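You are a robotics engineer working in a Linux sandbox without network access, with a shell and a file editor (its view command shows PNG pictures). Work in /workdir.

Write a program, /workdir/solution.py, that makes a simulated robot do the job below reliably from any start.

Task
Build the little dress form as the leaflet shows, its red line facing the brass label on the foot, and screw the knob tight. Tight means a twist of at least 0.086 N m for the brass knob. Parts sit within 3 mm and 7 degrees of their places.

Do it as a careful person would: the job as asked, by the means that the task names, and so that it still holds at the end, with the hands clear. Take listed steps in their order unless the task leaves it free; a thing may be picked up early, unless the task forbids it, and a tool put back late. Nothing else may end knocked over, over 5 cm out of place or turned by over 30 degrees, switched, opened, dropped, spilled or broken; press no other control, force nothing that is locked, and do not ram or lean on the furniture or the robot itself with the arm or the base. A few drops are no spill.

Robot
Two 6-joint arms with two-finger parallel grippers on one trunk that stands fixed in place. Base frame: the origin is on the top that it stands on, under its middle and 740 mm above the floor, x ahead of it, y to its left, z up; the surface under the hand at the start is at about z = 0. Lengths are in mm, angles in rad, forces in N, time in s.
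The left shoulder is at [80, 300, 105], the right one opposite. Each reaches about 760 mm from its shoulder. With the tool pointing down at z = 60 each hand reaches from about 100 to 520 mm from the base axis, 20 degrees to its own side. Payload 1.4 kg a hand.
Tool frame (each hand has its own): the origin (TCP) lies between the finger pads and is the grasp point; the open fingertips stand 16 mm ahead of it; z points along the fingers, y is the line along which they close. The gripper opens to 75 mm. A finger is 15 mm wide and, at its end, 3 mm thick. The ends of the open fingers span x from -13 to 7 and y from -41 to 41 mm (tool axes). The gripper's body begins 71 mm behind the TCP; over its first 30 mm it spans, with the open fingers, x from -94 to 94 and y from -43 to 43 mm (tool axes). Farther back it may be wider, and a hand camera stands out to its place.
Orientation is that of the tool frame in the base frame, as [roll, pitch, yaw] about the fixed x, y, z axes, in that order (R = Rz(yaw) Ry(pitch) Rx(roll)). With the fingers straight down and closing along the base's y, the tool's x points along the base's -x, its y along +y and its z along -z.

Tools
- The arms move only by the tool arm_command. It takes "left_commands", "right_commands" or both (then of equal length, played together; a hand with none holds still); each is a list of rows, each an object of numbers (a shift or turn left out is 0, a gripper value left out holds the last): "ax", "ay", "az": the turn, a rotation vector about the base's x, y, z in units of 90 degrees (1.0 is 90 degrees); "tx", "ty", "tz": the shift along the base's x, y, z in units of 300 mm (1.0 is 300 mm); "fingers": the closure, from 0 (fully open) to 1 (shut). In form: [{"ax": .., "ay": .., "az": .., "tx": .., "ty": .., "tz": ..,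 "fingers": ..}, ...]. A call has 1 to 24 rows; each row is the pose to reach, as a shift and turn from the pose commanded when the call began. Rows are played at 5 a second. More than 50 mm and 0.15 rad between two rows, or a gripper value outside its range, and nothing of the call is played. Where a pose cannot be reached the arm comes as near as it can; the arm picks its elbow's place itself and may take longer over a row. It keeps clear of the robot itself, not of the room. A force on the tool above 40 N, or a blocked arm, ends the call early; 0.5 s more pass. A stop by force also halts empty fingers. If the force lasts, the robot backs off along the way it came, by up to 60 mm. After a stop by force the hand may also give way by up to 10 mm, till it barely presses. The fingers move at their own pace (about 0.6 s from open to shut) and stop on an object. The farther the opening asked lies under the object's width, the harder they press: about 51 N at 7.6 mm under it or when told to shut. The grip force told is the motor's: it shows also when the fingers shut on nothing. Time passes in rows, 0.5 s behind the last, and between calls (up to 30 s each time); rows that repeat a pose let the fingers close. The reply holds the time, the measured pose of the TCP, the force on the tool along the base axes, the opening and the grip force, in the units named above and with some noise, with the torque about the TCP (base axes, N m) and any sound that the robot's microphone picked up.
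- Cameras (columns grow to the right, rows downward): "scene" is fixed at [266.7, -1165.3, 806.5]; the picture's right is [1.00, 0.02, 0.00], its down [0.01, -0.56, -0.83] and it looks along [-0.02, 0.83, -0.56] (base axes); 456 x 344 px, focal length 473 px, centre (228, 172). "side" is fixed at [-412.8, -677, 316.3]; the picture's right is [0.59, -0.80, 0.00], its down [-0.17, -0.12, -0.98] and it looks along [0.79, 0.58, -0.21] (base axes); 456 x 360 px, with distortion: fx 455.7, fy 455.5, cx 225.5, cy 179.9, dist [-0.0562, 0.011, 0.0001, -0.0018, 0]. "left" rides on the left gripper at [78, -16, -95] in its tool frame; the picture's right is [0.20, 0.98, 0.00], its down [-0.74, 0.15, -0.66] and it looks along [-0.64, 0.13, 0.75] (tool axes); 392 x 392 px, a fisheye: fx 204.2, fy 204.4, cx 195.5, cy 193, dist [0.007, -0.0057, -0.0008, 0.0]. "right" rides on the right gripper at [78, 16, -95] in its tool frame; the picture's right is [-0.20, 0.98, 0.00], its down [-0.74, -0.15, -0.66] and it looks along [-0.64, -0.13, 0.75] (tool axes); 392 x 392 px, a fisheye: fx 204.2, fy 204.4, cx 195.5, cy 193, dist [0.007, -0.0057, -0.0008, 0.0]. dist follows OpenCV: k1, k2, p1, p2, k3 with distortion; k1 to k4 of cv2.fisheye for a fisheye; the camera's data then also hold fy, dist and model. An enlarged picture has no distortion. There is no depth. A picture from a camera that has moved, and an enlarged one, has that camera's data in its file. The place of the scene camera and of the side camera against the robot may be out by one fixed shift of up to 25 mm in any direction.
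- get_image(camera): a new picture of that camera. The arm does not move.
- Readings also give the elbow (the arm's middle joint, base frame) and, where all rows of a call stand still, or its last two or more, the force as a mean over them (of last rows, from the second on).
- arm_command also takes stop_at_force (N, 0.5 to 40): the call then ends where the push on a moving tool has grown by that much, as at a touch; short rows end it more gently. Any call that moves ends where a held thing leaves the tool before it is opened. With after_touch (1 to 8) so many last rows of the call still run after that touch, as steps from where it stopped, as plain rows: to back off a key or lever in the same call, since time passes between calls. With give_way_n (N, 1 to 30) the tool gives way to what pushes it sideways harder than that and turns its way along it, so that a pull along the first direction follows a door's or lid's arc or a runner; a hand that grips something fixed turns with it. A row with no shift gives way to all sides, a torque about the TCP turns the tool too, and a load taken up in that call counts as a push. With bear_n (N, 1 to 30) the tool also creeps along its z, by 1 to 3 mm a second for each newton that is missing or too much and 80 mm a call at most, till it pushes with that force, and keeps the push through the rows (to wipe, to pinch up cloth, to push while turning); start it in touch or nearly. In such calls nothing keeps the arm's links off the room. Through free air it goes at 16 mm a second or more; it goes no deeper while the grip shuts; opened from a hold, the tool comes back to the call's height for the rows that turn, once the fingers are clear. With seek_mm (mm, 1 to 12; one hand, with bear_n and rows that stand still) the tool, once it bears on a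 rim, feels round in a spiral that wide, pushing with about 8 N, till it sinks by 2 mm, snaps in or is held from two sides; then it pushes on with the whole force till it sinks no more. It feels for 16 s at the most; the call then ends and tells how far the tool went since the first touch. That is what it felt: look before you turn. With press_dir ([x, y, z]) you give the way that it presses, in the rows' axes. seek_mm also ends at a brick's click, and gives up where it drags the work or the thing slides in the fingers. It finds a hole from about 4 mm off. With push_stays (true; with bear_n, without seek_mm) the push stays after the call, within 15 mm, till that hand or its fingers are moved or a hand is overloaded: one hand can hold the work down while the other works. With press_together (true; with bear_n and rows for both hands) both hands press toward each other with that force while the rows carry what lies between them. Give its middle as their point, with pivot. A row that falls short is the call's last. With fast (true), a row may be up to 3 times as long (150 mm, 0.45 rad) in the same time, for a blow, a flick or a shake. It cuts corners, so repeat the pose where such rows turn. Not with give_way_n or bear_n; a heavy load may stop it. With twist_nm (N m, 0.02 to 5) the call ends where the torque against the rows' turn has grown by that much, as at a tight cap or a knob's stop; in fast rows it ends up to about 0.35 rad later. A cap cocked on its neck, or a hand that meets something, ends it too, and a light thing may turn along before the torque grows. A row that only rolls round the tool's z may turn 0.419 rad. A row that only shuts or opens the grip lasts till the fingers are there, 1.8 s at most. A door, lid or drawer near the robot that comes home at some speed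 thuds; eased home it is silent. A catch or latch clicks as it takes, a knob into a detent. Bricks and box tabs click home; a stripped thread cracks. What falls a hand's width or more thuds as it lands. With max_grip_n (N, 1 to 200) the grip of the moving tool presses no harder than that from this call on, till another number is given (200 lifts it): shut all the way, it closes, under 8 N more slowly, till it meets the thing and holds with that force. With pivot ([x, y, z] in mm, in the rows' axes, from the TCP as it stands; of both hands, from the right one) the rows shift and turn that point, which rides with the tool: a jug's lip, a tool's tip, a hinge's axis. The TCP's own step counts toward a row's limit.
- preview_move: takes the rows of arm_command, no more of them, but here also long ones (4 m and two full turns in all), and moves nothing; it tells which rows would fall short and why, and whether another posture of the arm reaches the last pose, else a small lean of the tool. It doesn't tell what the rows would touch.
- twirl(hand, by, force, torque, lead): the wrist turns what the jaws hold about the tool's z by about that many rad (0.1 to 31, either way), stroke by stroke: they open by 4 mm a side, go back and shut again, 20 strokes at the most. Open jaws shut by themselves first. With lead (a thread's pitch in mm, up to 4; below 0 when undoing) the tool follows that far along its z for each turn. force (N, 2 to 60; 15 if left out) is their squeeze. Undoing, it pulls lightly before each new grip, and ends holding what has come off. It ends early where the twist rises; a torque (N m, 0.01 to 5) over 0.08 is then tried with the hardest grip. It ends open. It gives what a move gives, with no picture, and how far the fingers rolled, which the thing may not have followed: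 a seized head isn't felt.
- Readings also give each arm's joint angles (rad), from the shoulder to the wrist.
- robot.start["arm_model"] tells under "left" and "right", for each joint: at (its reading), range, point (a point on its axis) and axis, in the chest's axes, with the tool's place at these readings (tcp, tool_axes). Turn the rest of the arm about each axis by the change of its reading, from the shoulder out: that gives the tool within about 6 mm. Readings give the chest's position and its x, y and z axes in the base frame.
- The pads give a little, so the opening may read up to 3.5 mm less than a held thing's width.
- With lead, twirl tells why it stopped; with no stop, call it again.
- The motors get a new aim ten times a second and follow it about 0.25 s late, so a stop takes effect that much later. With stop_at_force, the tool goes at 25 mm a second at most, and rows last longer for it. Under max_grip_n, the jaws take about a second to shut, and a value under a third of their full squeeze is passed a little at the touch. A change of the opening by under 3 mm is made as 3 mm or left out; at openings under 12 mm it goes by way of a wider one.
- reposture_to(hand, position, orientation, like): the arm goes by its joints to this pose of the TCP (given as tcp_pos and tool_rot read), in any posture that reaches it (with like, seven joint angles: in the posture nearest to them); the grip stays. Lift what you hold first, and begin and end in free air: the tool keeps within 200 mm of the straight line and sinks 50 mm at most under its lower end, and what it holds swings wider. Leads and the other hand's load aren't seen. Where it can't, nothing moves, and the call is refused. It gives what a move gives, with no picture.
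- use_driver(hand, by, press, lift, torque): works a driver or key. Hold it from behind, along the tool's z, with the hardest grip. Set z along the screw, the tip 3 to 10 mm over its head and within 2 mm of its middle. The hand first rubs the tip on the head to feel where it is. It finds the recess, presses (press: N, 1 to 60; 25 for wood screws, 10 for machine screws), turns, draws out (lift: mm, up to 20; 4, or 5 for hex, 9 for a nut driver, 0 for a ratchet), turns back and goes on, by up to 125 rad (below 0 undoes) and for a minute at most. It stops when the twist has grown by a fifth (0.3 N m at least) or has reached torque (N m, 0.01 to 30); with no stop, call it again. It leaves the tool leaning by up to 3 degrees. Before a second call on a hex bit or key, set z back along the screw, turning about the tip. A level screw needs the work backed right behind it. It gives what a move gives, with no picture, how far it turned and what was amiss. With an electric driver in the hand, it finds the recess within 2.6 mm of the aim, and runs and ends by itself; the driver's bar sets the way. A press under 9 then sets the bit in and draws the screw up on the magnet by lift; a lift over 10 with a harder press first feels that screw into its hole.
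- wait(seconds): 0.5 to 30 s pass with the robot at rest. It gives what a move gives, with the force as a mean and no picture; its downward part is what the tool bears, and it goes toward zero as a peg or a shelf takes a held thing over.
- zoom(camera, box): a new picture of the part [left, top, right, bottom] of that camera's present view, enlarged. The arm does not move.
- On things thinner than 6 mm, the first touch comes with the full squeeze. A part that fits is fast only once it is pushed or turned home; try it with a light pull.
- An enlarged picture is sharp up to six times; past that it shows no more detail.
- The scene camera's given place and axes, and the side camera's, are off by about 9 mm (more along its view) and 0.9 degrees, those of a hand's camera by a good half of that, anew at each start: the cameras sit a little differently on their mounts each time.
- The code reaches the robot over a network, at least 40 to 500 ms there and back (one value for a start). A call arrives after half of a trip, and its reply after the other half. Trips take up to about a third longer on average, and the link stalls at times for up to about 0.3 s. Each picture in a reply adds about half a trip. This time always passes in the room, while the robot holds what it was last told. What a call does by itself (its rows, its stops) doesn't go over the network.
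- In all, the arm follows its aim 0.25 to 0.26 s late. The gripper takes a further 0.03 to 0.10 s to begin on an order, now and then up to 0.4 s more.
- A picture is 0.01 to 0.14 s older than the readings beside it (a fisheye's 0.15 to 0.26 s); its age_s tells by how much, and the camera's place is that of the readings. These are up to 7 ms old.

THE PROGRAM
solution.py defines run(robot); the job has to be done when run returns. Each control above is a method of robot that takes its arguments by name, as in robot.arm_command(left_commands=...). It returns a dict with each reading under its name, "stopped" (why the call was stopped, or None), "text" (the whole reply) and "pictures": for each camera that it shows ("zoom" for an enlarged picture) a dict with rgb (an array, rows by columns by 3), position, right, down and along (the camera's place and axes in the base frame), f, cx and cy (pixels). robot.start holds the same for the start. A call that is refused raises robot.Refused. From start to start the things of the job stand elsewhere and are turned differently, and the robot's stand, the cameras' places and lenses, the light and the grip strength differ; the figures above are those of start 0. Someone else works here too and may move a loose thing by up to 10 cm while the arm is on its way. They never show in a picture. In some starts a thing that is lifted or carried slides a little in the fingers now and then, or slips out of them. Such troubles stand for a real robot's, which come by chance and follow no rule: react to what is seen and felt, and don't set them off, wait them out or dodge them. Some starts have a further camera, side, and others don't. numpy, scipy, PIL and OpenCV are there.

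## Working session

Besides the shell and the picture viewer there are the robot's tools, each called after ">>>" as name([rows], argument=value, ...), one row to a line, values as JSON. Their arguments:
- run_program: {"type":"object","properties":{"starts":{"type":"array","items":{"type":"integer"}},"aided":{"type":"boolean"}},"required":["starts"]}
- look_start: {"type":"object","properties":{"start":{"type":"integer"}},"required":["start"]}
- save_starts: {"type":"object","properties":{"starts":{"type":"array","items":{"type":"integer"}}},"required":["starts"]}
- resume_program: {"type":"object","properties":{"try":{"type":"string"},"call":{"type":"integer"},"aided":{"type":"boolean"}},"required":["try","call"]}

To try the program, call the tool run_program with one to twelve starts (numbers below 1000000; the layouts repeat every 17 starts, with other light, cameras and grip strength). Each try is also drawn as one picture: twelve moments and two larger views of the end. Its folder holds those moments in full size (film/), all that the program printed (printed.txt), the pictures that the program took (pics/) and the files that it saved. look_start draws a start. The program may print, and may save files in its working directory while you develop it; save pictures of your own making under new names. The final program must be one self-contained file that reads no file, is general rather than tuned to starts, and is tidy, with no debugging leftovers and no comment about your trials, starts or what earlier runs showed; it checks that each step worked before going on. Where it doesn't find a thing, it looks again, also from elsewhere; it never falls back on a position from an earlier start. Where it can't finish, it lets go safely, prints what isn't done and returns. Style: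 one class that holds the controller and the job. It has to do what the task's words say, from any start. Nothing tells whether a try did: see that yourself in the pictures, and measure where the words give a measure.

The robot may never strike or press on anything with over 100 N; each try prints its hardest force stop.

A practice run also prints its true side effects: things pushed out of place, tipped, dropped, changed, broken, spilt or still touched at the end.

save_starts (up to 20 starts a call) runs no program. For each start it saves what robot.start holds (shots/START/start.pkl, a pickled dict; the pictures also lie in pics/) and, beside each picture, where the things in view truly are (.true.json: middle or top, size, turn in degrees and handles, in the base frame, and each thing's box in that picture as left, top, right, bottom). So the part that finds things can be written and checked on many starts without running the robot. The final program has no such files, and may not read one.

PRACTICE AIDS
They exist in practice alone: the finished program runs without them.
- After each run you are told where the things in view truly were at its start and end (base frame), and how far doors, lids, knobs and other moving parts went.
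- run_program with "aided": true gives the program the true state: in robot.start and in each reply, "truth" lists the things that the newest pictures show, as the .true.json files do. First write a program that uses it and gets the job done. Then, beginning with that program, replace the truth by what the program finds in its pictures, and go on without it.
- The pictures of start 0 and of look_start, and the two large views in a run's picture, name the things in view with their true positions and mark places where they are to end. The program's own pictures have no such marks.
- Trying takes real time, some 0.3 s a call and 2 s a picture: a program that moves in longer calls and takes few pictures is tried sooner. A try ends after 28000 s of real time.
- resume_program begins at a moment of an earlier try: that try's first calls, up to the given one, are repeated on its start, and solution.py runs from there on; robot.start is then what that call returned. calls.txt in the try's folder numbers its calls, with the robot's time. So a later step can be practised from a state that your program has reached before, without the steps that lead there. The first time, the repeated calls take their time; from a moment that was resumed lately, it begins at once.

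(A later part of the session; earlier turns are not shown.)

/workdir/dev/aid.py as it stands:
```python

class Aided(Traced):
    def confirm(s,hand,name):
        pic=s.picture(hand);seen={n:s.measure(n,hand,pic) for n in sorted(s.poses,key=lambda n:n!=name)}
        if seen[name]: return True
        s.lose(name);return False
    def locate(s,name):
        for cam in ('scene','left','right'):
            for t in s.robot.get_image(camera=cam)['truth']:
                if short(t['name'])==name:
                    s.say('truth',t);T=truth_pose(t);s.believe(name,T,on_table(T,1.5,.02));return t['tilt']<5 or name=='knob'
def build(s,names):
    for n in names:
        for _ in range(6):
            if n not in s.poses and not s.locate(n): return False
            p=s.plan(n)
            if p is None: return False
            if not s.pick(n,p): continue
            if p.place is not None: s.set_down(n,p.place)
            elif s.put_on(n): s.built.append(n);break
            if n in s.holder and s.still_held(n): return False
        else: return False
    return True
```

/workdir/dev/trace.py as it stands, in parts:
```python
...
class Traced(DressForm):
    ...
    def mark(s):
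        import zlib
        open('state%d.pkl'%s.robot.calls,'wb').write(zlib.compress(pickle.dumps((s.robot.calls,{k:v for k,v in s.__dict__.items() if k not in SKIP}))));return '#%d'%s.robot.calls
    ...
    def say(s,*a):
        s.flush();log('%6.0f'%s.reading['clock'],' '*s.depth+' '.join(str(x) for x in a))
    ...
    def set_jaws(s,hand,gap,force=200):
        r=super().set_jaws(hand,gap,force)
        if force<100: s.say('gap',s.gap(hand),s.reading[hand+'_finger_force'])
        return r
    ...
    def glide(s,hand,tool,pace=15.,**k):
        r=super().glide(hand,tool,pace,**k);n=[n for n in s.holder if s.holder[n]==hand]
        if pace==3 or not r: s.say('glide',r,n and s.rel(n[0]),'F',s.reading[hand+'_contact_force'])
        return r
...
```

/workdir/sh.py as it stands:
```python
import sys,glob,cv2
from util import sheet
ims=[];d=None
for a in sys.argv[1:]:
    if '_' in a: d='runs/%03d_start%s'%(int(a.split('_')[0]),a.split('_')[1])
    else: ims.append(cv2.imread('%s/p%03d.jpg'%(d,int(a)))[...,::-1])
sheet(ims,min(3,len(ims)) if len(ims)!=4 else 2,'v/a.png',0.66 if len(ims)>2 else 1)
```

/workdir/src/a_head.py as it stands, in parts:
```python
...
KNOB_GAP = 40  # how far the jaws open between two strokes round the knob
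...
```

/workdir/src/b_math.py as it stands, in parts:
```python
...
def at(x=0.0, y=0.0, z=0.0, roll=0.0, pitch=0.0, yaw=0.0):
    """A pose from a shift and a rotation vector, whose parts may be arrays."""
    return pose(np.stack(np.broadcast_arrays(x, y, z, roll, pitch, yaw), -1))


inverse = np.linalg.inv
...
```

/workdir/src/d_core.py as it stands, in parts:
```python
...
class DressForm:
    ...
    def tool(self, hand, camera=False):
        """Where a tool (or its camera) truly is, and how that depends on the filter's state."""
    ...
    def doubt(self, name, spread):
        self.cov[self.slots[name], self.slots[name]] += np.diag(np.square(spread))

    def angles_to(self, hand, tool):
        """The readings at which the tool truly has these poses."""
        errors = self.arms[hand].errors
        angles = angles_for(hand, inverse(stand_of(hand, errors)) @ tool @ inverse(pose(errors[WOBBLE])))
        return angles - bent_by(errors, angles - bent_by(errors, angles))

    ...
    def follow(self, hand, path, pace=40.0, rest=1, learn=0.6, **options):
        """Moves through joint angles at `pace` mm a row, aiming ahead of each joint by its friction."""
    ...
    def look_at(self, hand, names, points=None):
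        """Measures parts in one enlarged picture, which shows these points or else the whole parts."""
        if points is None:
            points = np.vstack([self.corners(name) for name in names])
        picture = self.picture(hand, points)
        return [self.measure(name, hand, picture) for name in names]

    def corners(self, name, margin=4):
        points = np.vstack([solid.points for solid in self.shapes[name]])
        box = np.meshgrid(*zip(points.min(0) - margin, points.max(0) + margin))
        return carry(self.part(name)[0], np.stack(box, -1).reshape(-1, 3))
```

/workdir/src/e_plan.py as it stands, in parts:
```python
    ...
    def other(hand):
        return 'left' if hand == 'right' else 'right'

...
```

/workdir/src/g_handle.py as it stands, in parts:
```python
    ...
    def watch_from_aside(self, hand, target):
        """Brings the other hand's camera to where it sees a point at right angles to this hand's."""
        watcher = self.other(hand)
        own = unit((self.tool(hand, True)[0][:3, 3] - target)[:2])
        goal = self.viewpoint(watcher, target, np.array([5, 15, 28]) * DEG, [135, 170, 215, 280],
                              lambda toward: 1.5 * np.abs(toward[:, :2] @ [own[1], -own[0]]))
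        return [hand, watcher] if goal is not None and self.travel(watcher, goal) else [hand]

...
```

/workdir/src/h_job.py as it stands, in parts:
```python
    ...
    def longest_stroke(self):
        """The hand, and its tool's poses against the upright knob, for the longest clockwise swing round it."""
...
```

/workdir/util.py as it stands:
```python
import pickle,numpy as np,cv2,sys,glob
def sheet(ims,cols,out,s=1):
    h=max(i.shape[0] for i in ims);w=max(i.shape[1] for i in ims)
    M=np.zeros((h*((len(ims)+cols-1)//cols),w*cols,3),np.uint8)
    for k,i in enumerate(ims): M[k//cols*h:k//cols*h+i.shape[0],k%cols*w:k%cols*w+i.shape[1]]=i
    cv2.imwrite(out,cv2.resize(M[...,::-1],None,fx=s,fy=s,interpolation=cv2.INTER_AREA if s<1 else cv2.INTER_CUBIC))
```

```bash
cd /workdir && grep '^ *p[0-9]' runs/028_start0/log.txt | cut -c1-100; python sh.py 28_0 $(grep -o 'p[0-9][0-9][0-9]' runs/028_start0/log.txt | tr -d p | sed -n '2,3p;8,9p;16,17p')
```

```text
       p191 l shou 0.99 knob 0.97 disc 1.00 neck 1.00
       p192 l shou 0.94 !knob 0.47 disc 1.00 neck 1.00
       p193 l shou 0.97 knob 0.63 disc 0.98 neck 1.00
       p194 l shou 0.94 !knob 0.31 disc 0.94 neck 1.00
       p195 l shou 0.99 knob 0.64 disc 1.00 neck 1.00
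       p196 l shou 0.94 !knob 0.31 disc 0.98 neck 1.00
       p197 l shou 0.97 knob 0.69 disc 1.00 neck 1.00
       p198 l shou 0.96 !knob 0.27 disc 0.95 neck 1.00
       p199 l shou 1.00 knob 0.71 disc 1.00 neck 1.00
       p200 l shou 0.98 !knob 0.34 disc 0.97 neck 1.00
       p201 l shou 0.99 knob 0.69 disc 1.00 neck 1.00
       p202 l shou 0.96 !knob 0.41 disc 0.98 neck 1.00
       p203 l shou 0.99 knob 0.77 disc 0.98 neck 1.00
       p204 l shou 0.98 !knob 0.20 disc 0.97 neck 0.98
       p205 l shou 0.99 knob 0.88 disc 0.99 neck 1.00
       p206 l shou 0.96 !knob 0.27 disc 0.98 neck 1.00
       p207 l shou 1.00 knob 0.91 disc 1.00 neck 1.00
```

View /workdir/v/a.png

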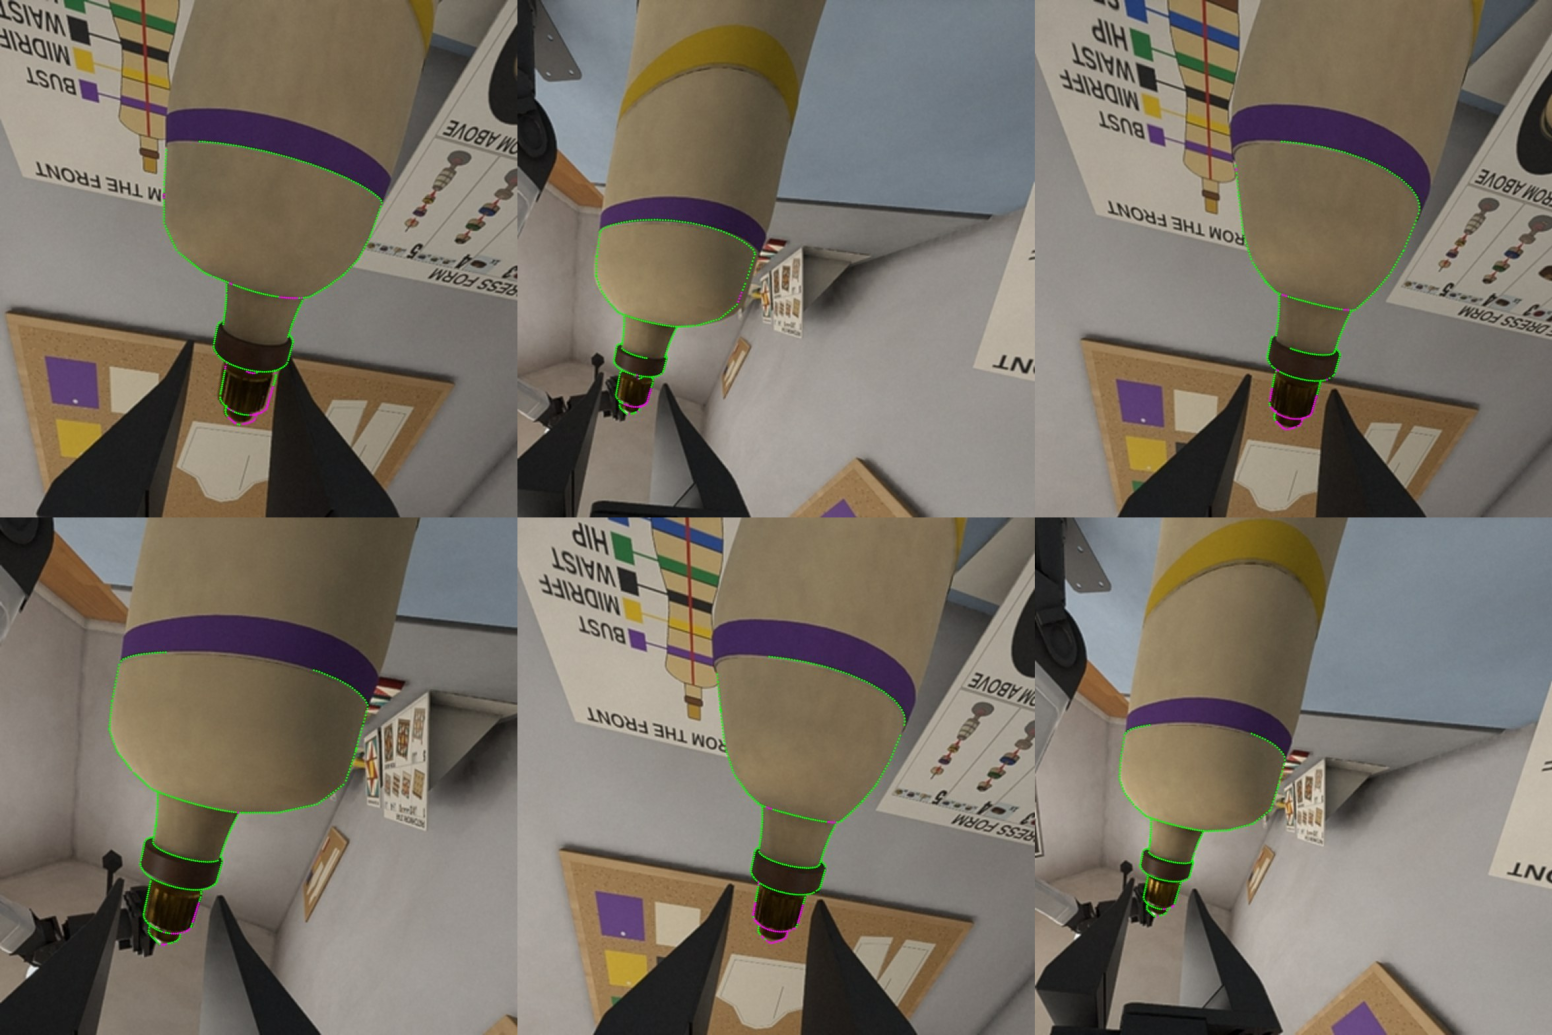

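```bash
cd /workdir && cat > dev/k2.py <<'EOF'
def run(robot):
    s=Aided(robot);hand,tools=s.longest_stroke();tools=tools[2:-2];o=s.other(hand)
    def axis(): return at(*s.poses['knob'][:3,3])
    s.say(hand,len(tools),s.angles_to(hand,axis()@tools[[0,len(tools)//2,-1]]))
    def look(hands):
        for n in ('shoulder','neck','disc','knob'): s.doubt(n,[.5,.5,.5 if n=='knob' else .05,.004,.004,.03])
        for h in hands: s.look_at(h,['disc','neck','knob'],np.vstack([s.corners('knob'),s.corners('neck')]))
        return 'gap %.2f'%((inverse(s.poses['disc'])@s.poses['knob'])[2,3]-10),s.poses['knob'][:3,3]
    s.follow(hand,list(s.angles_to(hand,axis()@tools[:len(tools)//2])))
    hands=s.watch_from_aside(hand,s.poses['knob'][:3,3]);s.say(hands)
    s.follow(hand,list(s.angles_to(hand,axis()@tools[len(tools)//2::-1])))
    for i in range(20):
        g=look(hands);s.say('start',*g);s.glide(hand,axis()@tools[0],4)
        s.say('off',(inverse(axis()@tools[0])@s.tool(hand)[0])[:3,3],s.mark())
        s.set_jaws(hand,0,10)
        way=s.angles_to(hand,at(z=np.linspace(0,-.3,len(tools)))@axis()@tools)
        T=[]
        for k in range(1,len(way),3):
            ok=s.follow(hand,list(way[k:k+3]),30,learn=0,rest=3);T.append(s.reading[hand+'_wrist_torque'][2])
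        s.say('swung',ok,(inverse(axis()@tools[-1])@s.tool(hand)[0])[:3,3],T,s.reading[hand+'_contact_force'])
        s.set_jaws(hand,KNOB_GAP)
        s.follow(hand,list(s.angles_to(hand,axis()@tools[::-1])[1:]),45)
    s.say('done',s.mark())
EOF
./mkr 28 0 667 dev/tools.py dev/trace.py dev/aid.py dev/k2.py
```

```text
(no output)
```

>>> resume_program(try="028_start0", call=667, aided=true)

```text
start 0: the program ran to its end; ended at 1546 s after 263 calls; force stops 0; side effects: none; picture: runs/029_start0/film.png
truly, at the start (base frame, mm): iron foot middle [349.0, -125.0, 42.0], turned 43.0 degrees; felt ring middle [518.0, -171.0, 9.0], turned -58.0 degrees; turned sleeve middle [225.0, -64.0, 18.0], turned 122.0 degrees; oval plate middle [243.0, 67.0, 11.0], turned -122.0 degrees; seat section middle [385.0, 365.0, 18.0], turned 20.0 degrees; hip section middle [407.0, -287.0, 19.0], turned 139.0 degrees; waist section middle [551.0, -76.0, 18.0], turned 98.0 degrees; midriff section middle [185.0, -246.0, 18.0], turned 168.0 degrees; bust section middle [465.0, 114.0, 20.0], turned -89.0 degrees; shoulder section middle [197.0, -402.0, 36.0], turned -118.0 degrees; neck section middle [334.0, 228.0, 9.0], turned 90.0 degrees; neck disc middle [510.0, 232.0, 5.0], turned 18.0 degrees; brass knob middle [377.0, -394.0, 11.0], turned -67.0 degrees; leaflet middle [655.0, 259.0, 133.0], turned -91.0 degrees; figure card middle [667.0, -283.0, 120.0], turned -93.0 degrees
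truly, at the end (base frame, mm): iron foot middle [349.0, -125.0, 42.0], turned 42.0 degrees; felt ring middle [350.0, -124.0, 29.0], turned -45.0 degrees; turned sleeve middle [349.0, -125.0, 56.0], turned 125.0 degrees; oval plate middle [349.0, -125.0, 85.0], turned -142.0 degrees; seat section middle [348.0, -123.0, 104.0], turned 35.0 degrees; hip section middle [348.0, -123.0, 131.0], turned 33.0 degrees; waist section middle [349.0, -124.0, 158.0], turned 30.0 degrees; midriff section middle [350.0, -125.0, 184.0], turned 28.0 degrees; bust section middle [351.0, -127.0, 212.0], turned 26.0 degrees; shoulder section middle [351.0, -126.0, 258.0], turned 24.0 degrees; neck section middle [350.0, -125.0, 262.0], turned 32.0 degrees; neck disc middle [349.0, -125.0, 276.0], turned -72.0 degrees; brass knob middle [350.0, -124.0, 295.0], turned 178.0 degrees; figure card middle [667.0, -283.0, 120.0], turned -93.0 degrees
```

```bash
cd /workdir && W=170 ./lg 29 0; grep '^ *p[0-9]' runs/029_start0/log.txt | cut -c1-100 | head -6
```

```text
  1047 left 20 [[ 1.29  0.29  1.32  0.28  2.65  0.37]
 [ 0.97 -0.01  1.74 -0.07  1.49 -0.  ]
 [ 0.7   0.3   1.34  0.23  0.46 -0.34]]
  1054 ['left', 'right']
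  1057 start gap 3.95 [ 348.08 -124.82  285.48]
  1059 off [ 3.56 -0.89 -0.51] #673
  1062 gap 21.4 11.1
  1075 swung True [ 5.05  2.08 -0.11] [0.03, 0.02, 0.02, 0.03, 0.04, 0.03, 0.06] [-3.0, 0.9, 1.2]
  1082 start gap 3.27 [ 348.7  -123.96  284.83]
  1084 off [ 0.66  1.74 -0.32] #686
  1087 gap 21.4 13.3
  1100 swung True [1.42 1.46 0.17] [0.05, 0.03, -0.01, 0.02, 0.04, 0.05, 0.03] [-2.1, 1.1, 0.1]
  1106 start gap 3.01 [ 348.79 -123.91  284.57]
  1108 off [-1.09 -0.35 -0.55] #699
  1111 gap 21.4 10.3
  1124 swung True [0.05 0.56 0.04] [0.06, 0.02, 0.02, 0.06, 0.0, 0.01, 0.02] [-1.6, 1.5, 0.1]
  1130 start gap 2.79 [ 348.86 -123.77  284.35]
  1132 off [-0.12  0.08 -0.27] #712
  1136 gap 21.1 13.1
  1149 swung True [0.09 1.78 0.13] [0.04, 0.02, 0.05, 0.02, 0.02, 0.04, 0.05] [-2.5, 1.5, 0.4]
  1155 start gap 2.60 [ 348.96 -123.84  284.15]
  1157 off [-0.88  1.16  0.22] #725
  1160 gap 21.1 12.9
  1173 swung True [-0.06  1.38  0.09] [0.03, 0.07, 0.06, 0.04, 0.07, 0.04, 0.03] [-2.8, 0.4, 0.5]
  1179 start gap 2.42 [ 349.03 -123.8   283.98]
  1181 off [-1.25 -0.29 -0.01] #738
  1185 gap 21.1 9.2
  1198 swung True [ 0.22  1.61 -0.18] [0.04, 0.07, 0.02, 0.04, 0.06, 0.08, 0.08] [-2.4, 1.9, -0.6]
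  1204 start gap 2.16 [ 349.08 -123.78  283.73]
  1206 off [ 0.35  0.21 -0.41] #751
  1210 gap 21.1 10.7
  1222 swung True [0.26 1.75 0.37] [0.01, 0.02, 0.05, 0.05, 0.04, 0.03, 0.01] [-2.0, 0.3, -0.6]
  1228 start gap 1.87 [ 349.04 -123.9   283.43]
  1230 off [-1.18  0.02 -0.61] #764
  1234 gap 21.1 11.4
  1247 swung True [-0.63  1.83 -0.84] [0.06, 0.06, 0.0, 0.02, 0.04, 0.04, 0.05] [-2.0, 1.3, -0.4]
  1253 start gap 1.62 [ 348.99 -123.94  283.21]
  1255 off [-0.25  0.38 -0.12] #777
  1258 gap 21.4 10.8
  1271 swung True [0.79 2.02 0.1 ] [0.01, 0.02, 0.05, 0.02, 0.02, 0.05, 0.02] [-2.2, 1.3, -0.7]
  1278 start gap 1.37 [ 349.02 -124.02  282.95]
  1280 off [0.   0.72 0.04] #790
  1283 gap 21.4 11.3
  1296 swung True [1.05 2.29 0.44] [0.05, 0.01, 0.01, 0.03, 0.04, 0.03, 0.02] [-2.8, 1.5, -1.2]
  1302 start gap 1.08 [ 349.07 -124.08  282.67]
  1304 off [-0.13 -0.14 -0.49] #803
  1307 gap 21.4 11.1
  1320 swung True [0.47 2.11 0.41] [0.05, 0.05, 0.03, 0.03, 0.03, 0.01, 0.0] [-2.0, 0.3, 0.3]
  1326 start gap 0.86 [ 348.95 -124.09  282.48]
  1328 off [0.21 0.74 0.9 ] #816
  1332 gap 21.4 11.7
  1344 swung True [-0.65  1.13 -0.04] [0.0, 0.07, 0.01, 0.06, 0.03, 0.01, 0.02] [-1.7, 1.0, 1.0]
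  1351 start gap 0.64 [ 349.1  -124.21  282.26]
  1353 off [0.36 1.19 0.49] #829
  1356 gap 21.4 11.9
  1369 swung True [ 1.78  2.58 -0.01] [0.04, 0.03, 0.05, 0.04, 0.02, 0.06, 0.02] [-2.4, 1.8, -1.8]
  1375 start gap 0.42 [ 349.07 -123.86  282.01]
  1377 off [-0.71  0.32 -0.52] #842
  1380 gap 21.1 11.3
  1393 swung True [-0.75  3.81  0.17] [0.04, 0.06, 0.06, 0.07, 0.06, 0.09, 0.13] [-2.7, 1.8, -1.7]
  1400 start gap 0.33 [ 348.96 -123.9   281.92]
  1401 off [-1.7   0.14  0.15] #855
  1405 gap 21.1 10.0
  1418 swung True [-2.35  2.36 -0.05] [0.1, 0.09, 0.11, 0.03, 0.13, 0.01, 0.08] [-2.9, 0.4, 0.0]
  1424 start gap 0.25 [ 349.03 -123.6   281.83]
  1426 off [-1.21 -0.29 -0.4 ] #868
  1429 gap 21.1 11.1
  1442 swung True [-0.02  2.21 -0.15] [0.15, 0.11, 0.05, 0.08, 0.17, 0.03, 0.06] [-2.7, 1.4, -0.5]
  1448 start gap 0.32 [ 348.94 -123.83  281.91]
  1450 off [-0.26  0.15 -0.3 ] #881
  1453 gap 21.1 10.5
  1466 swung True [-0.44  2.06  0.21] [0.16, 0.12, 0.11, 0.08, 0.14, 0.09, 0.07] [-2.2, 1.1, 0.2]
  1472 start gap 0.19 [ 348.83 -123.95  281.74]
  1474 off [-0.83  0.45 -0.74] #894
  1478 gap 21.4 10.9
  1490 swung True [-0.68  3.28  0.61] [0.15, 0.13, 0.07, 0.07, 0.12, 0.13, 0.05] [-2.8, 0.1, 0.1]
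  1497 start gap 0.27 [ 348.78 -123.95  281.82]
  1498 off [-2.79  0.43  0.51] #907
  1502 gap 21.4 10.6
  1515 swung True [-2.09  1.86  0.09] [0.07, 0.1, 0.11, 0.1, 0.12, 0.07, 0.06] [-1.7, 0.9, -0.5]
  1521 start gap 0.13 [ 348.75 -123.85  281.68]
  1523 off [0.6  0.09 0.  ] #920
  1526 gap 21.4 10.6
  1539 swung True [0.08 2.47 0.43] [0.11, 0.08, 0.08, 0.1, 0.14, 0.11, 0.09] [-3.1, 0.8, -0.3]
  1546 done #930
       p208 l disc 1.00 neck 1.00 !knob 0.39
       p209 r disc 1.00 neck 1.00 knob 1.00
       p210 l disc 0.99 neck 1.00 knob 0.71
       p211 r disc 1.00 neck 0.98 knob 1.00
       p212 l disc 0.99 neck 1.00 knob 0.64
       p213 r disc 1.00 neck 1.00 knob 1.00
```

```bash
cd /workdir; ls; ls src dev; wc -l src/*.py; cat src/a_head.py src/b_math.py
```

```text
D.pkl
ba0.py
ba1.py
dev
ed.py
fixk.py
geo.pkl
k1.py
k2.py
k3.py
k4.py
kin.pkl
kin.py
kin2.py
kin3.py
kin4.pkl
kin4.py
kin5.py
kin6.py
lg
maps.py
mk
mkr
mont.py
off.py
paint.pkl
pcol.py
pics
res.pkl
runs
sh.py
shots
show.py
sim.py
solution.py
src
start0
t1.py
t10.py
t11.py
t2.py
t3.py
t4.py
t5.py
t6.py
t7.py
t8.py
t9.py
tab.py
util.py
v
dev:
aid.py
e1.py
e2.py
e3.py
geo0.py
k1.py
k2.py
lib0.py
tools.py
trace.py
vis.py
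x1.py
x2.py
x3.py
x4.py
x5.py
x6.py
x7.py

src:
a_head.py
b_math.py
c_shape.py
d_core.py
e_plan.py
g_handle.py
h_job.py
  105 src/a_head.py
  148 src/b_math.py
  204 src/c_shape.py
  340 src/d_core.py
  223 src/e_plan.py
  192 src/g_handle.py
   14 src/h_job.py
 1226 total
"""Builds the little dress form on its iron foot and screws the brass knob tight.

The hand cameras match shape models of the parts to their pictures.  One Kalman filter holds the
poses of all parts together with the errors of both arms, so every look also calibrates the arm.
Lengths are in mm, angles in rad, and poses are 4 x 4 matrices.  A part's own frame has its origin
in the middle of its underside, z up, x along its length, and its front toward -y.
"""
from types import SimpleNamespace as Record

import cv2
import numpy as np
from scipy.spatial import ConvexHull
from scipy.spatial.transform import Rotation

DEG = np.pi / 180

# ---------------------------------------------------------------- the robot

SIDES = {'left': 1, 'right': -1}
JOINT_ZERO = np.array([0, 0, 90, 90, 90, 0]) * DEG
JOINT_LOW = np.array([-2.583, -1.536, 0.035, -1.536, 0.035, -2.059])
JOINT_HIGH = np.array([3.019, 2.059, 3.054, 1.536, 3.107, 2.059])
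JOINT_POINTS = np.array([[60, 300, 64], [80, 300, 105], [80, 300, 369], [325, 300, 429], [325, 300, 355],
                         [325, 300, 319.7]])
JOINT_AXES = np.array([[0, 0, -1], [0, 1, 0], [0, 1, 0], [0, 1, 0], [1, 0, 0], [0, 0, 1]])
TOOL_POINT = np.array([281, 300, 188.7])
JOINT_LAG = np.array([7.5, 18, 11, 10, 9.5, 9.5]) * 1e-3  # how far friction keeps a joint behind its aim
JOINT_PLAY = np.array([3, 0.5, 0, 0, 1, 1]) * 1e-3  # how far a link stays behind its motor
CAMERA_MOUNT = {'left': (78, -16, -94.8, -0.5997, -0.4879, 1.3036),
                'right': (78, 16, -94.8, -0.5154, -0.6325, 1.6898)}
# Balls (x, y, z, radius) that fill the left arm's links in their zero posture, the hand and a finger.
LINK_BALLS = [[(60, 300, 35, 46), (70, 300, 100, 46)], [(80, 300, z, 36) for z in (155, 205, 255, 310, 369)],
              [(105, 300, 405, 38)] + [(x, 300, 429, 35) for x in (150, 195, 240, 285)],
              [(325, 300, 429, 40), (350, 300, 390, 40), (365, 300, 355, 38)], [(325, 300, 345, 36)]]
HAND_BALLS = ([(85, -18, -106, 21), (5, -4, -114, 12), (30, -9, -112, 12), (55, -13, -110, 12), (-44, 0, -108, 34),
               (-44, 0, -140, 34), (-80, 0, -98, 24)] + [(x, y, -74, 18) for x in (-80, -45, -10) for y in (-30, 0, 30)])
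FINGER_BALLS = [(2, 2, 13.5, 3.5), (-4, 2, 13.5, 3.5), (0, 4, 3, 5.5), (-12, 4, 2, 5.5), (-1, 7, -12, 8),
                (-22, 7, -10, 8), (-3, 10, -30, 11), (-22, 10, -28, 11), (-42, 10, -30, 11), (-7, 14, -52, 15),
                (-35, 14, -52, 15), (-62, 14, -52, 15), (-85, 14, -56, 15)]
BODY_BALLS = np.array([(70, y, 100, 56) for y in (-300, 300)] + [(64, y, 21, 48) for y in (-375, -300, -225, 225, 300, 375)]
                      + [(26 - 0.39 * z, 0, z, 38) for z in range(0, 600, 40)] + [(-20, 0, 20, 60)])
PARKED = np.array([-0.75, -0.45, 1.35, 0.95, 1.57, 0])
FISHEYE_RIM = 222
OPEN_GAP = 75.0

# What is estimated of each arm: where it lies in the filter's state, its expected value and its spread.
OFFSETS, STAND, SAG, MOUNT, WOBBLE = slice(0, 6), slice(6, 12), slice(12, 15), slice(15, 21), slice(21, 27)
ARM_MEAN = np.r_[0, 0.008, [0] * 8, -0.019, 0, 1.7e-5, 2.3e-5, 4.5e-5, [0] * 12]
ARM_SPREAD = np.r_[0.008, 0.008, 0.01, 0.055, 0.04, 0.04, 25, 12, 12, 0.003, 0.005, 0.001, [1.5e-5] * 3,
                   3, 3.5, 6, [0.006] * 3, [0.55] * 3, [0.002] * 3]

# ---------------------------------------------------------------- the parts

# Colours as (brightness, red - blue, green - others) in log units against the table's colour:
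# the mean, then the lower triangle of the root of the covariance.
PAINTS = {
    'table': (0.15, 0.01, 0.00, 0.204, 0.002, 0.052, 0.000, 0.000, 0.025),
    'cream': (-0.02, 0.45, 0.05, 0.310, 0.010, 0.071, 0.003, 0.005, 0.027),
    'wood': (-0.14, 0.70, 0.05, 0.333, -0.004, 0.085, 0.007, 0.015, 0.034),
    'brown': (-0.64, 0.55, -0.04, 0.350, 0.034, 0.163, 0.005, 0.005, 0.028),
    'yellow': (0.01, 1.12, 0.31, 0.269, -0.142, 0.254, -0.068, 0.105, 0.036),
    'green': (-0.32, 0.10, 0.38, 0.269, 0.043, 0.079, -0.085, -0.067, 0.072),
    'blue': (-0.34, -0.46, -0.11, 0.255, 0.114, 0.164, 0.001, 0.004, 0.027),
    'purple': (-0.27, -0.02, -0.38, 0.265, 0.046, 0.076, 0.065, 0.061, 0.072),
    'red': (-0.75, 1.07, -0.38, 0.313, -0.051, 0.202, 0.036, -0.097, 0.066),
    'black': (-0.69, 0.22, -0.01, 0.441, 0.025, 0.074, 0.005, 0.004, 0.028),
    'brass': (-0.55, 1.09, 0.26, 0.301, -0.060, 0.304, -0.029, 0.083, 0.051),
    'steel': (-0.32, 0.17, 0.00, 0.532, 0.000, 0.111, 0.001, 0.001, 0.027),
    'label': (-0.06, 1.18, 0.28, 0.202, -0.032, 0.119, -0.009, 0.037, 0.031),
    'hole': (-1.43, 0.84, -0.09, 0.548, -0.085, 0.187, 0.026, 0.007, 0.174),
    'felt': (-0.43, 0.59, -0.25, 0.418, -0.029, 0.194, 0.039, -0.104, 0.043),
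    'iron': (-0.66, 0.14, -0.01, 0.273, 0.033, 0.101, 0.000, 0.000, 0.026),
}
PAINT = {name: number for number, name in enumerate(PAINTS)}
PAINT_MEAN = np.array([p[:3] for p in PAINTS.values()], np.float32)
PAINT_WHITEN = np.linalg.inv([[[p[3], 0, 0], [p[4], p[5], 0], p[6:]] for p in PAINTS.values()]).astype(np.float32)
OPPONENT = np.array([[1 / 3, 1 / 3, 1 / 3], [1, 0, -1], [-0.5, 1, -0.5]], np.float32)

# Outlines at several heights: (z, half length, half depth, y of the middle), or (z, radius).
SECTIONS = {
    'seat': ('blue', [(0, 40.1, 27.1, 1), (10, 41.95, 28.65, 1.5), (20.1, 42.75, 29.2, 1.9), (26, 42.85, 29.3, 1.95)]),
    'hip': ('green', [(0, 42.7, 29.15, 2), (11, 41.5, 28.6, 1.75), (22.1, 38.85, 27.2, 1.25), (28, 37.3, 26.3, 1)]),
    'waist': ('black', [(0, 37.15, 26.1, 1), (10, 33.7, 24.25, 0.55), (20.1, 30.5, 22.2, 0.2), (26, 29.7, 21.7, 0)]),
    'midriff': ('yellow', [(0, 29.4, 21.45, 0), (10, 30.2, 22.25, -0.4), (20.1, 32.1, 24.05, -0.7), (26, 33, 25.1, -1)]),
    'bust': ('purple', [(0, 33.15, 25.05, -1), (12, 35.6, 28.25, -2.45), (24.1, 38, 29.1, -2.8), (30, 38.75, 27.85, -2)]),
}
SHOULDER = [(0, 38.6, 27.6, -2), (9, 41.4, 25.35, -0.25), (17, 43.2, 22.35, 0.9), (23, 39, 19.7, 0.8),
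            (28, 28.7, 17.2, 0.5), (31, 17.1, 15.8, 0)]
ORDER = ['foot', 'ring', 'sleeve', 'plate', 'seat', 'hip', 'waist', 'midriff', 'bust', 'shoulder', 'neck', 'disc',
         'knob']
HEIGHT = dict(zip(ORDER, [20, 18, 36, 13, 26, 28, 26, 26, 30, 31, 18, 10, 28]))

SHAPE_SPREAD = np.array([0.04, 0.04, 0.04, 0.002, 0.002, 0.002])  # what the models' own errors add to a fit
FINGER = [(-62, 46, 13, -40), (-20, 23, 8, -17), (0, 13, 4, -7), (16, 6, 1.5, -1)]  # z, half width and thickness, x
ROUND = ('ring', 'sleeve', 'neck', 'disc', 'knob')
PEG = {name: 'foot' if i < 3 else below if i < 9 else 'shoulder' for i, (below, name) in enumerate(zip(ORDER, ORDER[1:]))}
PEG_TIP = {'foot': 83, 'shoulder': 70.5, **{name: HEIGHT[name] + 9.05 for name in ORDER[3:9]}}
# How a part is gripped by its sides: the height and the y of the pads' middle, and the width there.
GRIP = {'ring': (12.5, 0, 54), 'sleeve': (25, 0, 32), 'plate': (11.5, 0, 54), 'seat': (15, 1.9, 58.6),
        'hip': (13, 1.9, 58), 'waist': (12.5, 0.9, 51.5), 'midriff': (16, -1, 50), 'bust': (16, -2.7, 58.2),
        'shoulder': (12, -1.5, 54), 'neck': (12, 0, 29), 'disc': (11, 0, 31), 'knob': (10.5, 0, 21.6)}
HOVER = 40  # how far above a part the hand stops to look at it
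FELT_GAP = 48.4  # the felt ring would be squashed by a firm grip
KNOB_GAP = 40  # how far the jaws open between two strokes round the knob
IN_JAWS = np.array([1.2, 1.2, 1.2, 0.03, 0.03, 0.03])  # how far a part may shift as the jaws close on it

# ---------------------------------------------------------------- poses and kinematics

def unit(v):
    return v / (np.linalg.norm(v, axis=-1, keepdims=True) + 1e-12)


def skew(v):
    return np.cross(np.eye(3), v[..., None, :])


def pose(step):
    """The pose for (..., 6) values: a shift and a rotation vector."""
    step = np.asarray(step, float)
    angle = np.linalg.norm(step[..., 3:], axis=-1)[..., None, None]
    k = skew(unit(step[..., 3:]))
    result = np.zeros(step.shape[:-1] + (4, 4))
    result[..., :3, :3] = np.eye(3) + np.sin(angle) * k + (1 - np.cos(angle)) * k @ k
    result[..., :3, 3] = step[..., :3]
    result[..., 3, 3] = 1
    return result


def step_of(frame):
    """The reverse of pose()."""
    turn = Rotation.from_matrix(frame[..., :3, :3].reshape(-1, 3, 3)).as_rotvec()
    return np.concatenate([frame[..., :3, 3], turn.reshape(frame.shape[:-2] + (3,))], -1)


def at(x=0.0, y=0.0, z=0.0, roll=0.0, pitch=0.0, yaw=0.0):
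    """A pose from a shift and a rotation vector, whose parts may be arrays."""
    return pose(np.stack(np.broadcast_arrays(x, y, z, roll, pitch, yaw), -1))


inverse = np.linalg.inv


def carry(frame, points):
    return points @ np.swapaxes(frame[..., :3, :3], -1, -2) + frame[..., None, :3, 3]


def adjoint(frame):
    rot = frame[:3, :3]
    return np.block([[rot, skew(frame[:3, 3]) @ rot], [np.zeros((3, 3)), rot]])


def yaw_of(frame):
    return np.arctan2(frame[..., 1, 0], frame[..., 0, 0])


def tilt_of(frame):
    return np.arccos(np.clip(frame[..., 2, 2], -1, 1))


def wrapped(angle):
    return (angle + np.pi) % (2 * np.pi) - np.pi


def pointing(yaw, tilt):
    """The tool with its jaws level, pointing down and tilted toward the direction yaw."""
    return at(yaw=yaw) @ at(pitch=np.pi - tilt)


def link_frames(hand, angles):
    """How each of the six links is moved from its zero posture, and lastly the tool's pose."""
    side = SIDES[hand]
    points, axes = JOINT_POINTS * [1, side, 1], JOINT_AXES * [side, 1, side]
    turns = (angles - JOINT_ZERO)[..., None] * axes
    frames = pose(np.concatenate([points + 0 * turns, turns], -1)) @ at(*-points.T)
    for i in range(1, 6):
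        frames[..., i, :, :] = frames[..., i - 1, :, :] @ frames[..., i, :, :]
    return np.concatenate([frames, frames[..., 5:, :, :] @ at(*TOOL_POINT * [1, side, 1], pitch=np.pi)], -3)


def tool_at(hand, angles):
    return link_frames(hand, angles)[..., 6, :, :]


def angles_for(hand, tool):
    """Joint angles for tool poses; nan where the arm is too short."""
    side = SIDES[hand]
    rot = tool[..., :3, :3] * [-1, 1, -1]
    wrist = tool[..., :3, 3] + rot @ [44, 0, 166.3] - [60, 300 * side, 105]
    bearing = np.arctan2(wrist[..., 1], wrist[..., 0])
    rot = at(yaw=-bearing)[..., :3, :3] @ rot
    pitch = np.arctan2(rot[..., 0, 2], rot[..., 2, 2])
    out = np.hypot(wrist[..., 0], wrist[..., 1]) - 20 + 74 * np.sin(pitch)
    up = wrist[..., 2] + 74 * np.cos(pitch)
    upper, fore = 264, np.hypot(245, 60)
    cosine = (out ** 2 + up ** 2 - upper ** 2 - fore ** 2) / (2 * upper * fore)
    bend = np.arccos(np.where(abs(cosine) < 1, cosine, np.nan))
    shoulder = np.arctan2(out, up) - np.arctan2(fore * np.sin(bend), upper + fore * np.cos(bend))
    elbow = bend + np.arctan2(60, 245)
    return np.stack([-side * bearing, shoulder, elbow, wrapped(pitch + np.pi - shoulder - elbow),
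                     np.pi / 2 - side * np.arcsin(np.clip(rot[..., 1, 2], -1, 1)),
                     side * np.arctan2(rot[..., 1, 0], rot[..., 1, 1])], -1)


def room_in_joints(angles):
    """How far the joints are from their ends, and the elbow from being stretched."""
    room = np.minimum(angles - JOINT_LOW, JOINT_HIGH - angles).min(-1)
    return np.nan_to_num(np.minimum(room, 0.3 * (angles[..., 2] - 0.3)), nan=-9)


def bent_by(errors, angles):
    """What offsets and gravity add to the joint angles."""
    pitch = np.cumsum(angles[..., 1:4], -1)
    reach = np.stack([264 * np.sin(pitch[..., 0]), 252 * np.sin(pitch[..., 1] - 0.24), 130 * np.sin(pitch[..., 2])], -1)
    sag = errors[..., SAG] * np.cumsum(reach[..., ::-1], -1)[..., ::-1]
    return errors[..., OFFSETS] + sag @ np.eye(6)[1:4]


def stand_of(hand, errors):
    foot = at(*JOINT_POINTS[0] * [1, SIDES[hand], 1])
    return foot @ pose(errors[..., STAND]) @ inverse(foot)


def true_tool(hand, angles, errors):
    return stand_of(hand, errors) @ tool_at(hand, angles + bent_by(errors, angles)) @ pose(errors[..., WOBBLE])


def true_mount(hand, errors):
    return pose(CAMERA_MOUNT[hand]) @ pose(errors[..., MOUNT])


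def arm_balls(hand, angles, gap, load=()):
    """The balls that fill an arm and its load: their middles and radii, from the base outward."""
    mirror = [1, SIDES[hand], 1, 1]
    finger = np.array(FINGER_BALLS) + [0, gap / 2, 0, 0]
    groups = [np.array(balls) * mirror for balls in LINK_BALLS]
    groups.append(np.vstack([np.array(HAND_BALLS) * mirror, finger, finger * [1, -1, 1, 1], *load]))
    frames = link_frames(hand, angles)
    return (np.concatenate([carry(frames[..., i, :, :], balls[:, :3]) for i, balls in zip((0, 1, 2, 3, 4, 6), groups)], -2),
            np.concatenate(groups)[:, 3])


def ball_gaps(first, first_radii, second, second_radii):
    """The least distance between two sets of balls."""
    square = ((first ** 2).sum(-1)[..., None] + (second ** 2).sum(-1)[..., None, :]
              - 2 * first @ np.swapaxes(second, -1, -2))
    return (np.sqrt(square.clip(0)) - first_radii[:, None] - second_radii).min((-2, -1))



def on_table(frame, shift, turn):
    """The spread, in its own axes, of a part that may be shifted and turned on the table."""
    up = np.abs(frame[2, :3])
    return np.r_[0.05 + shift * np.sqrt(1 - up.clip(max=1) ** 2), 0.001 + turn * up]
```

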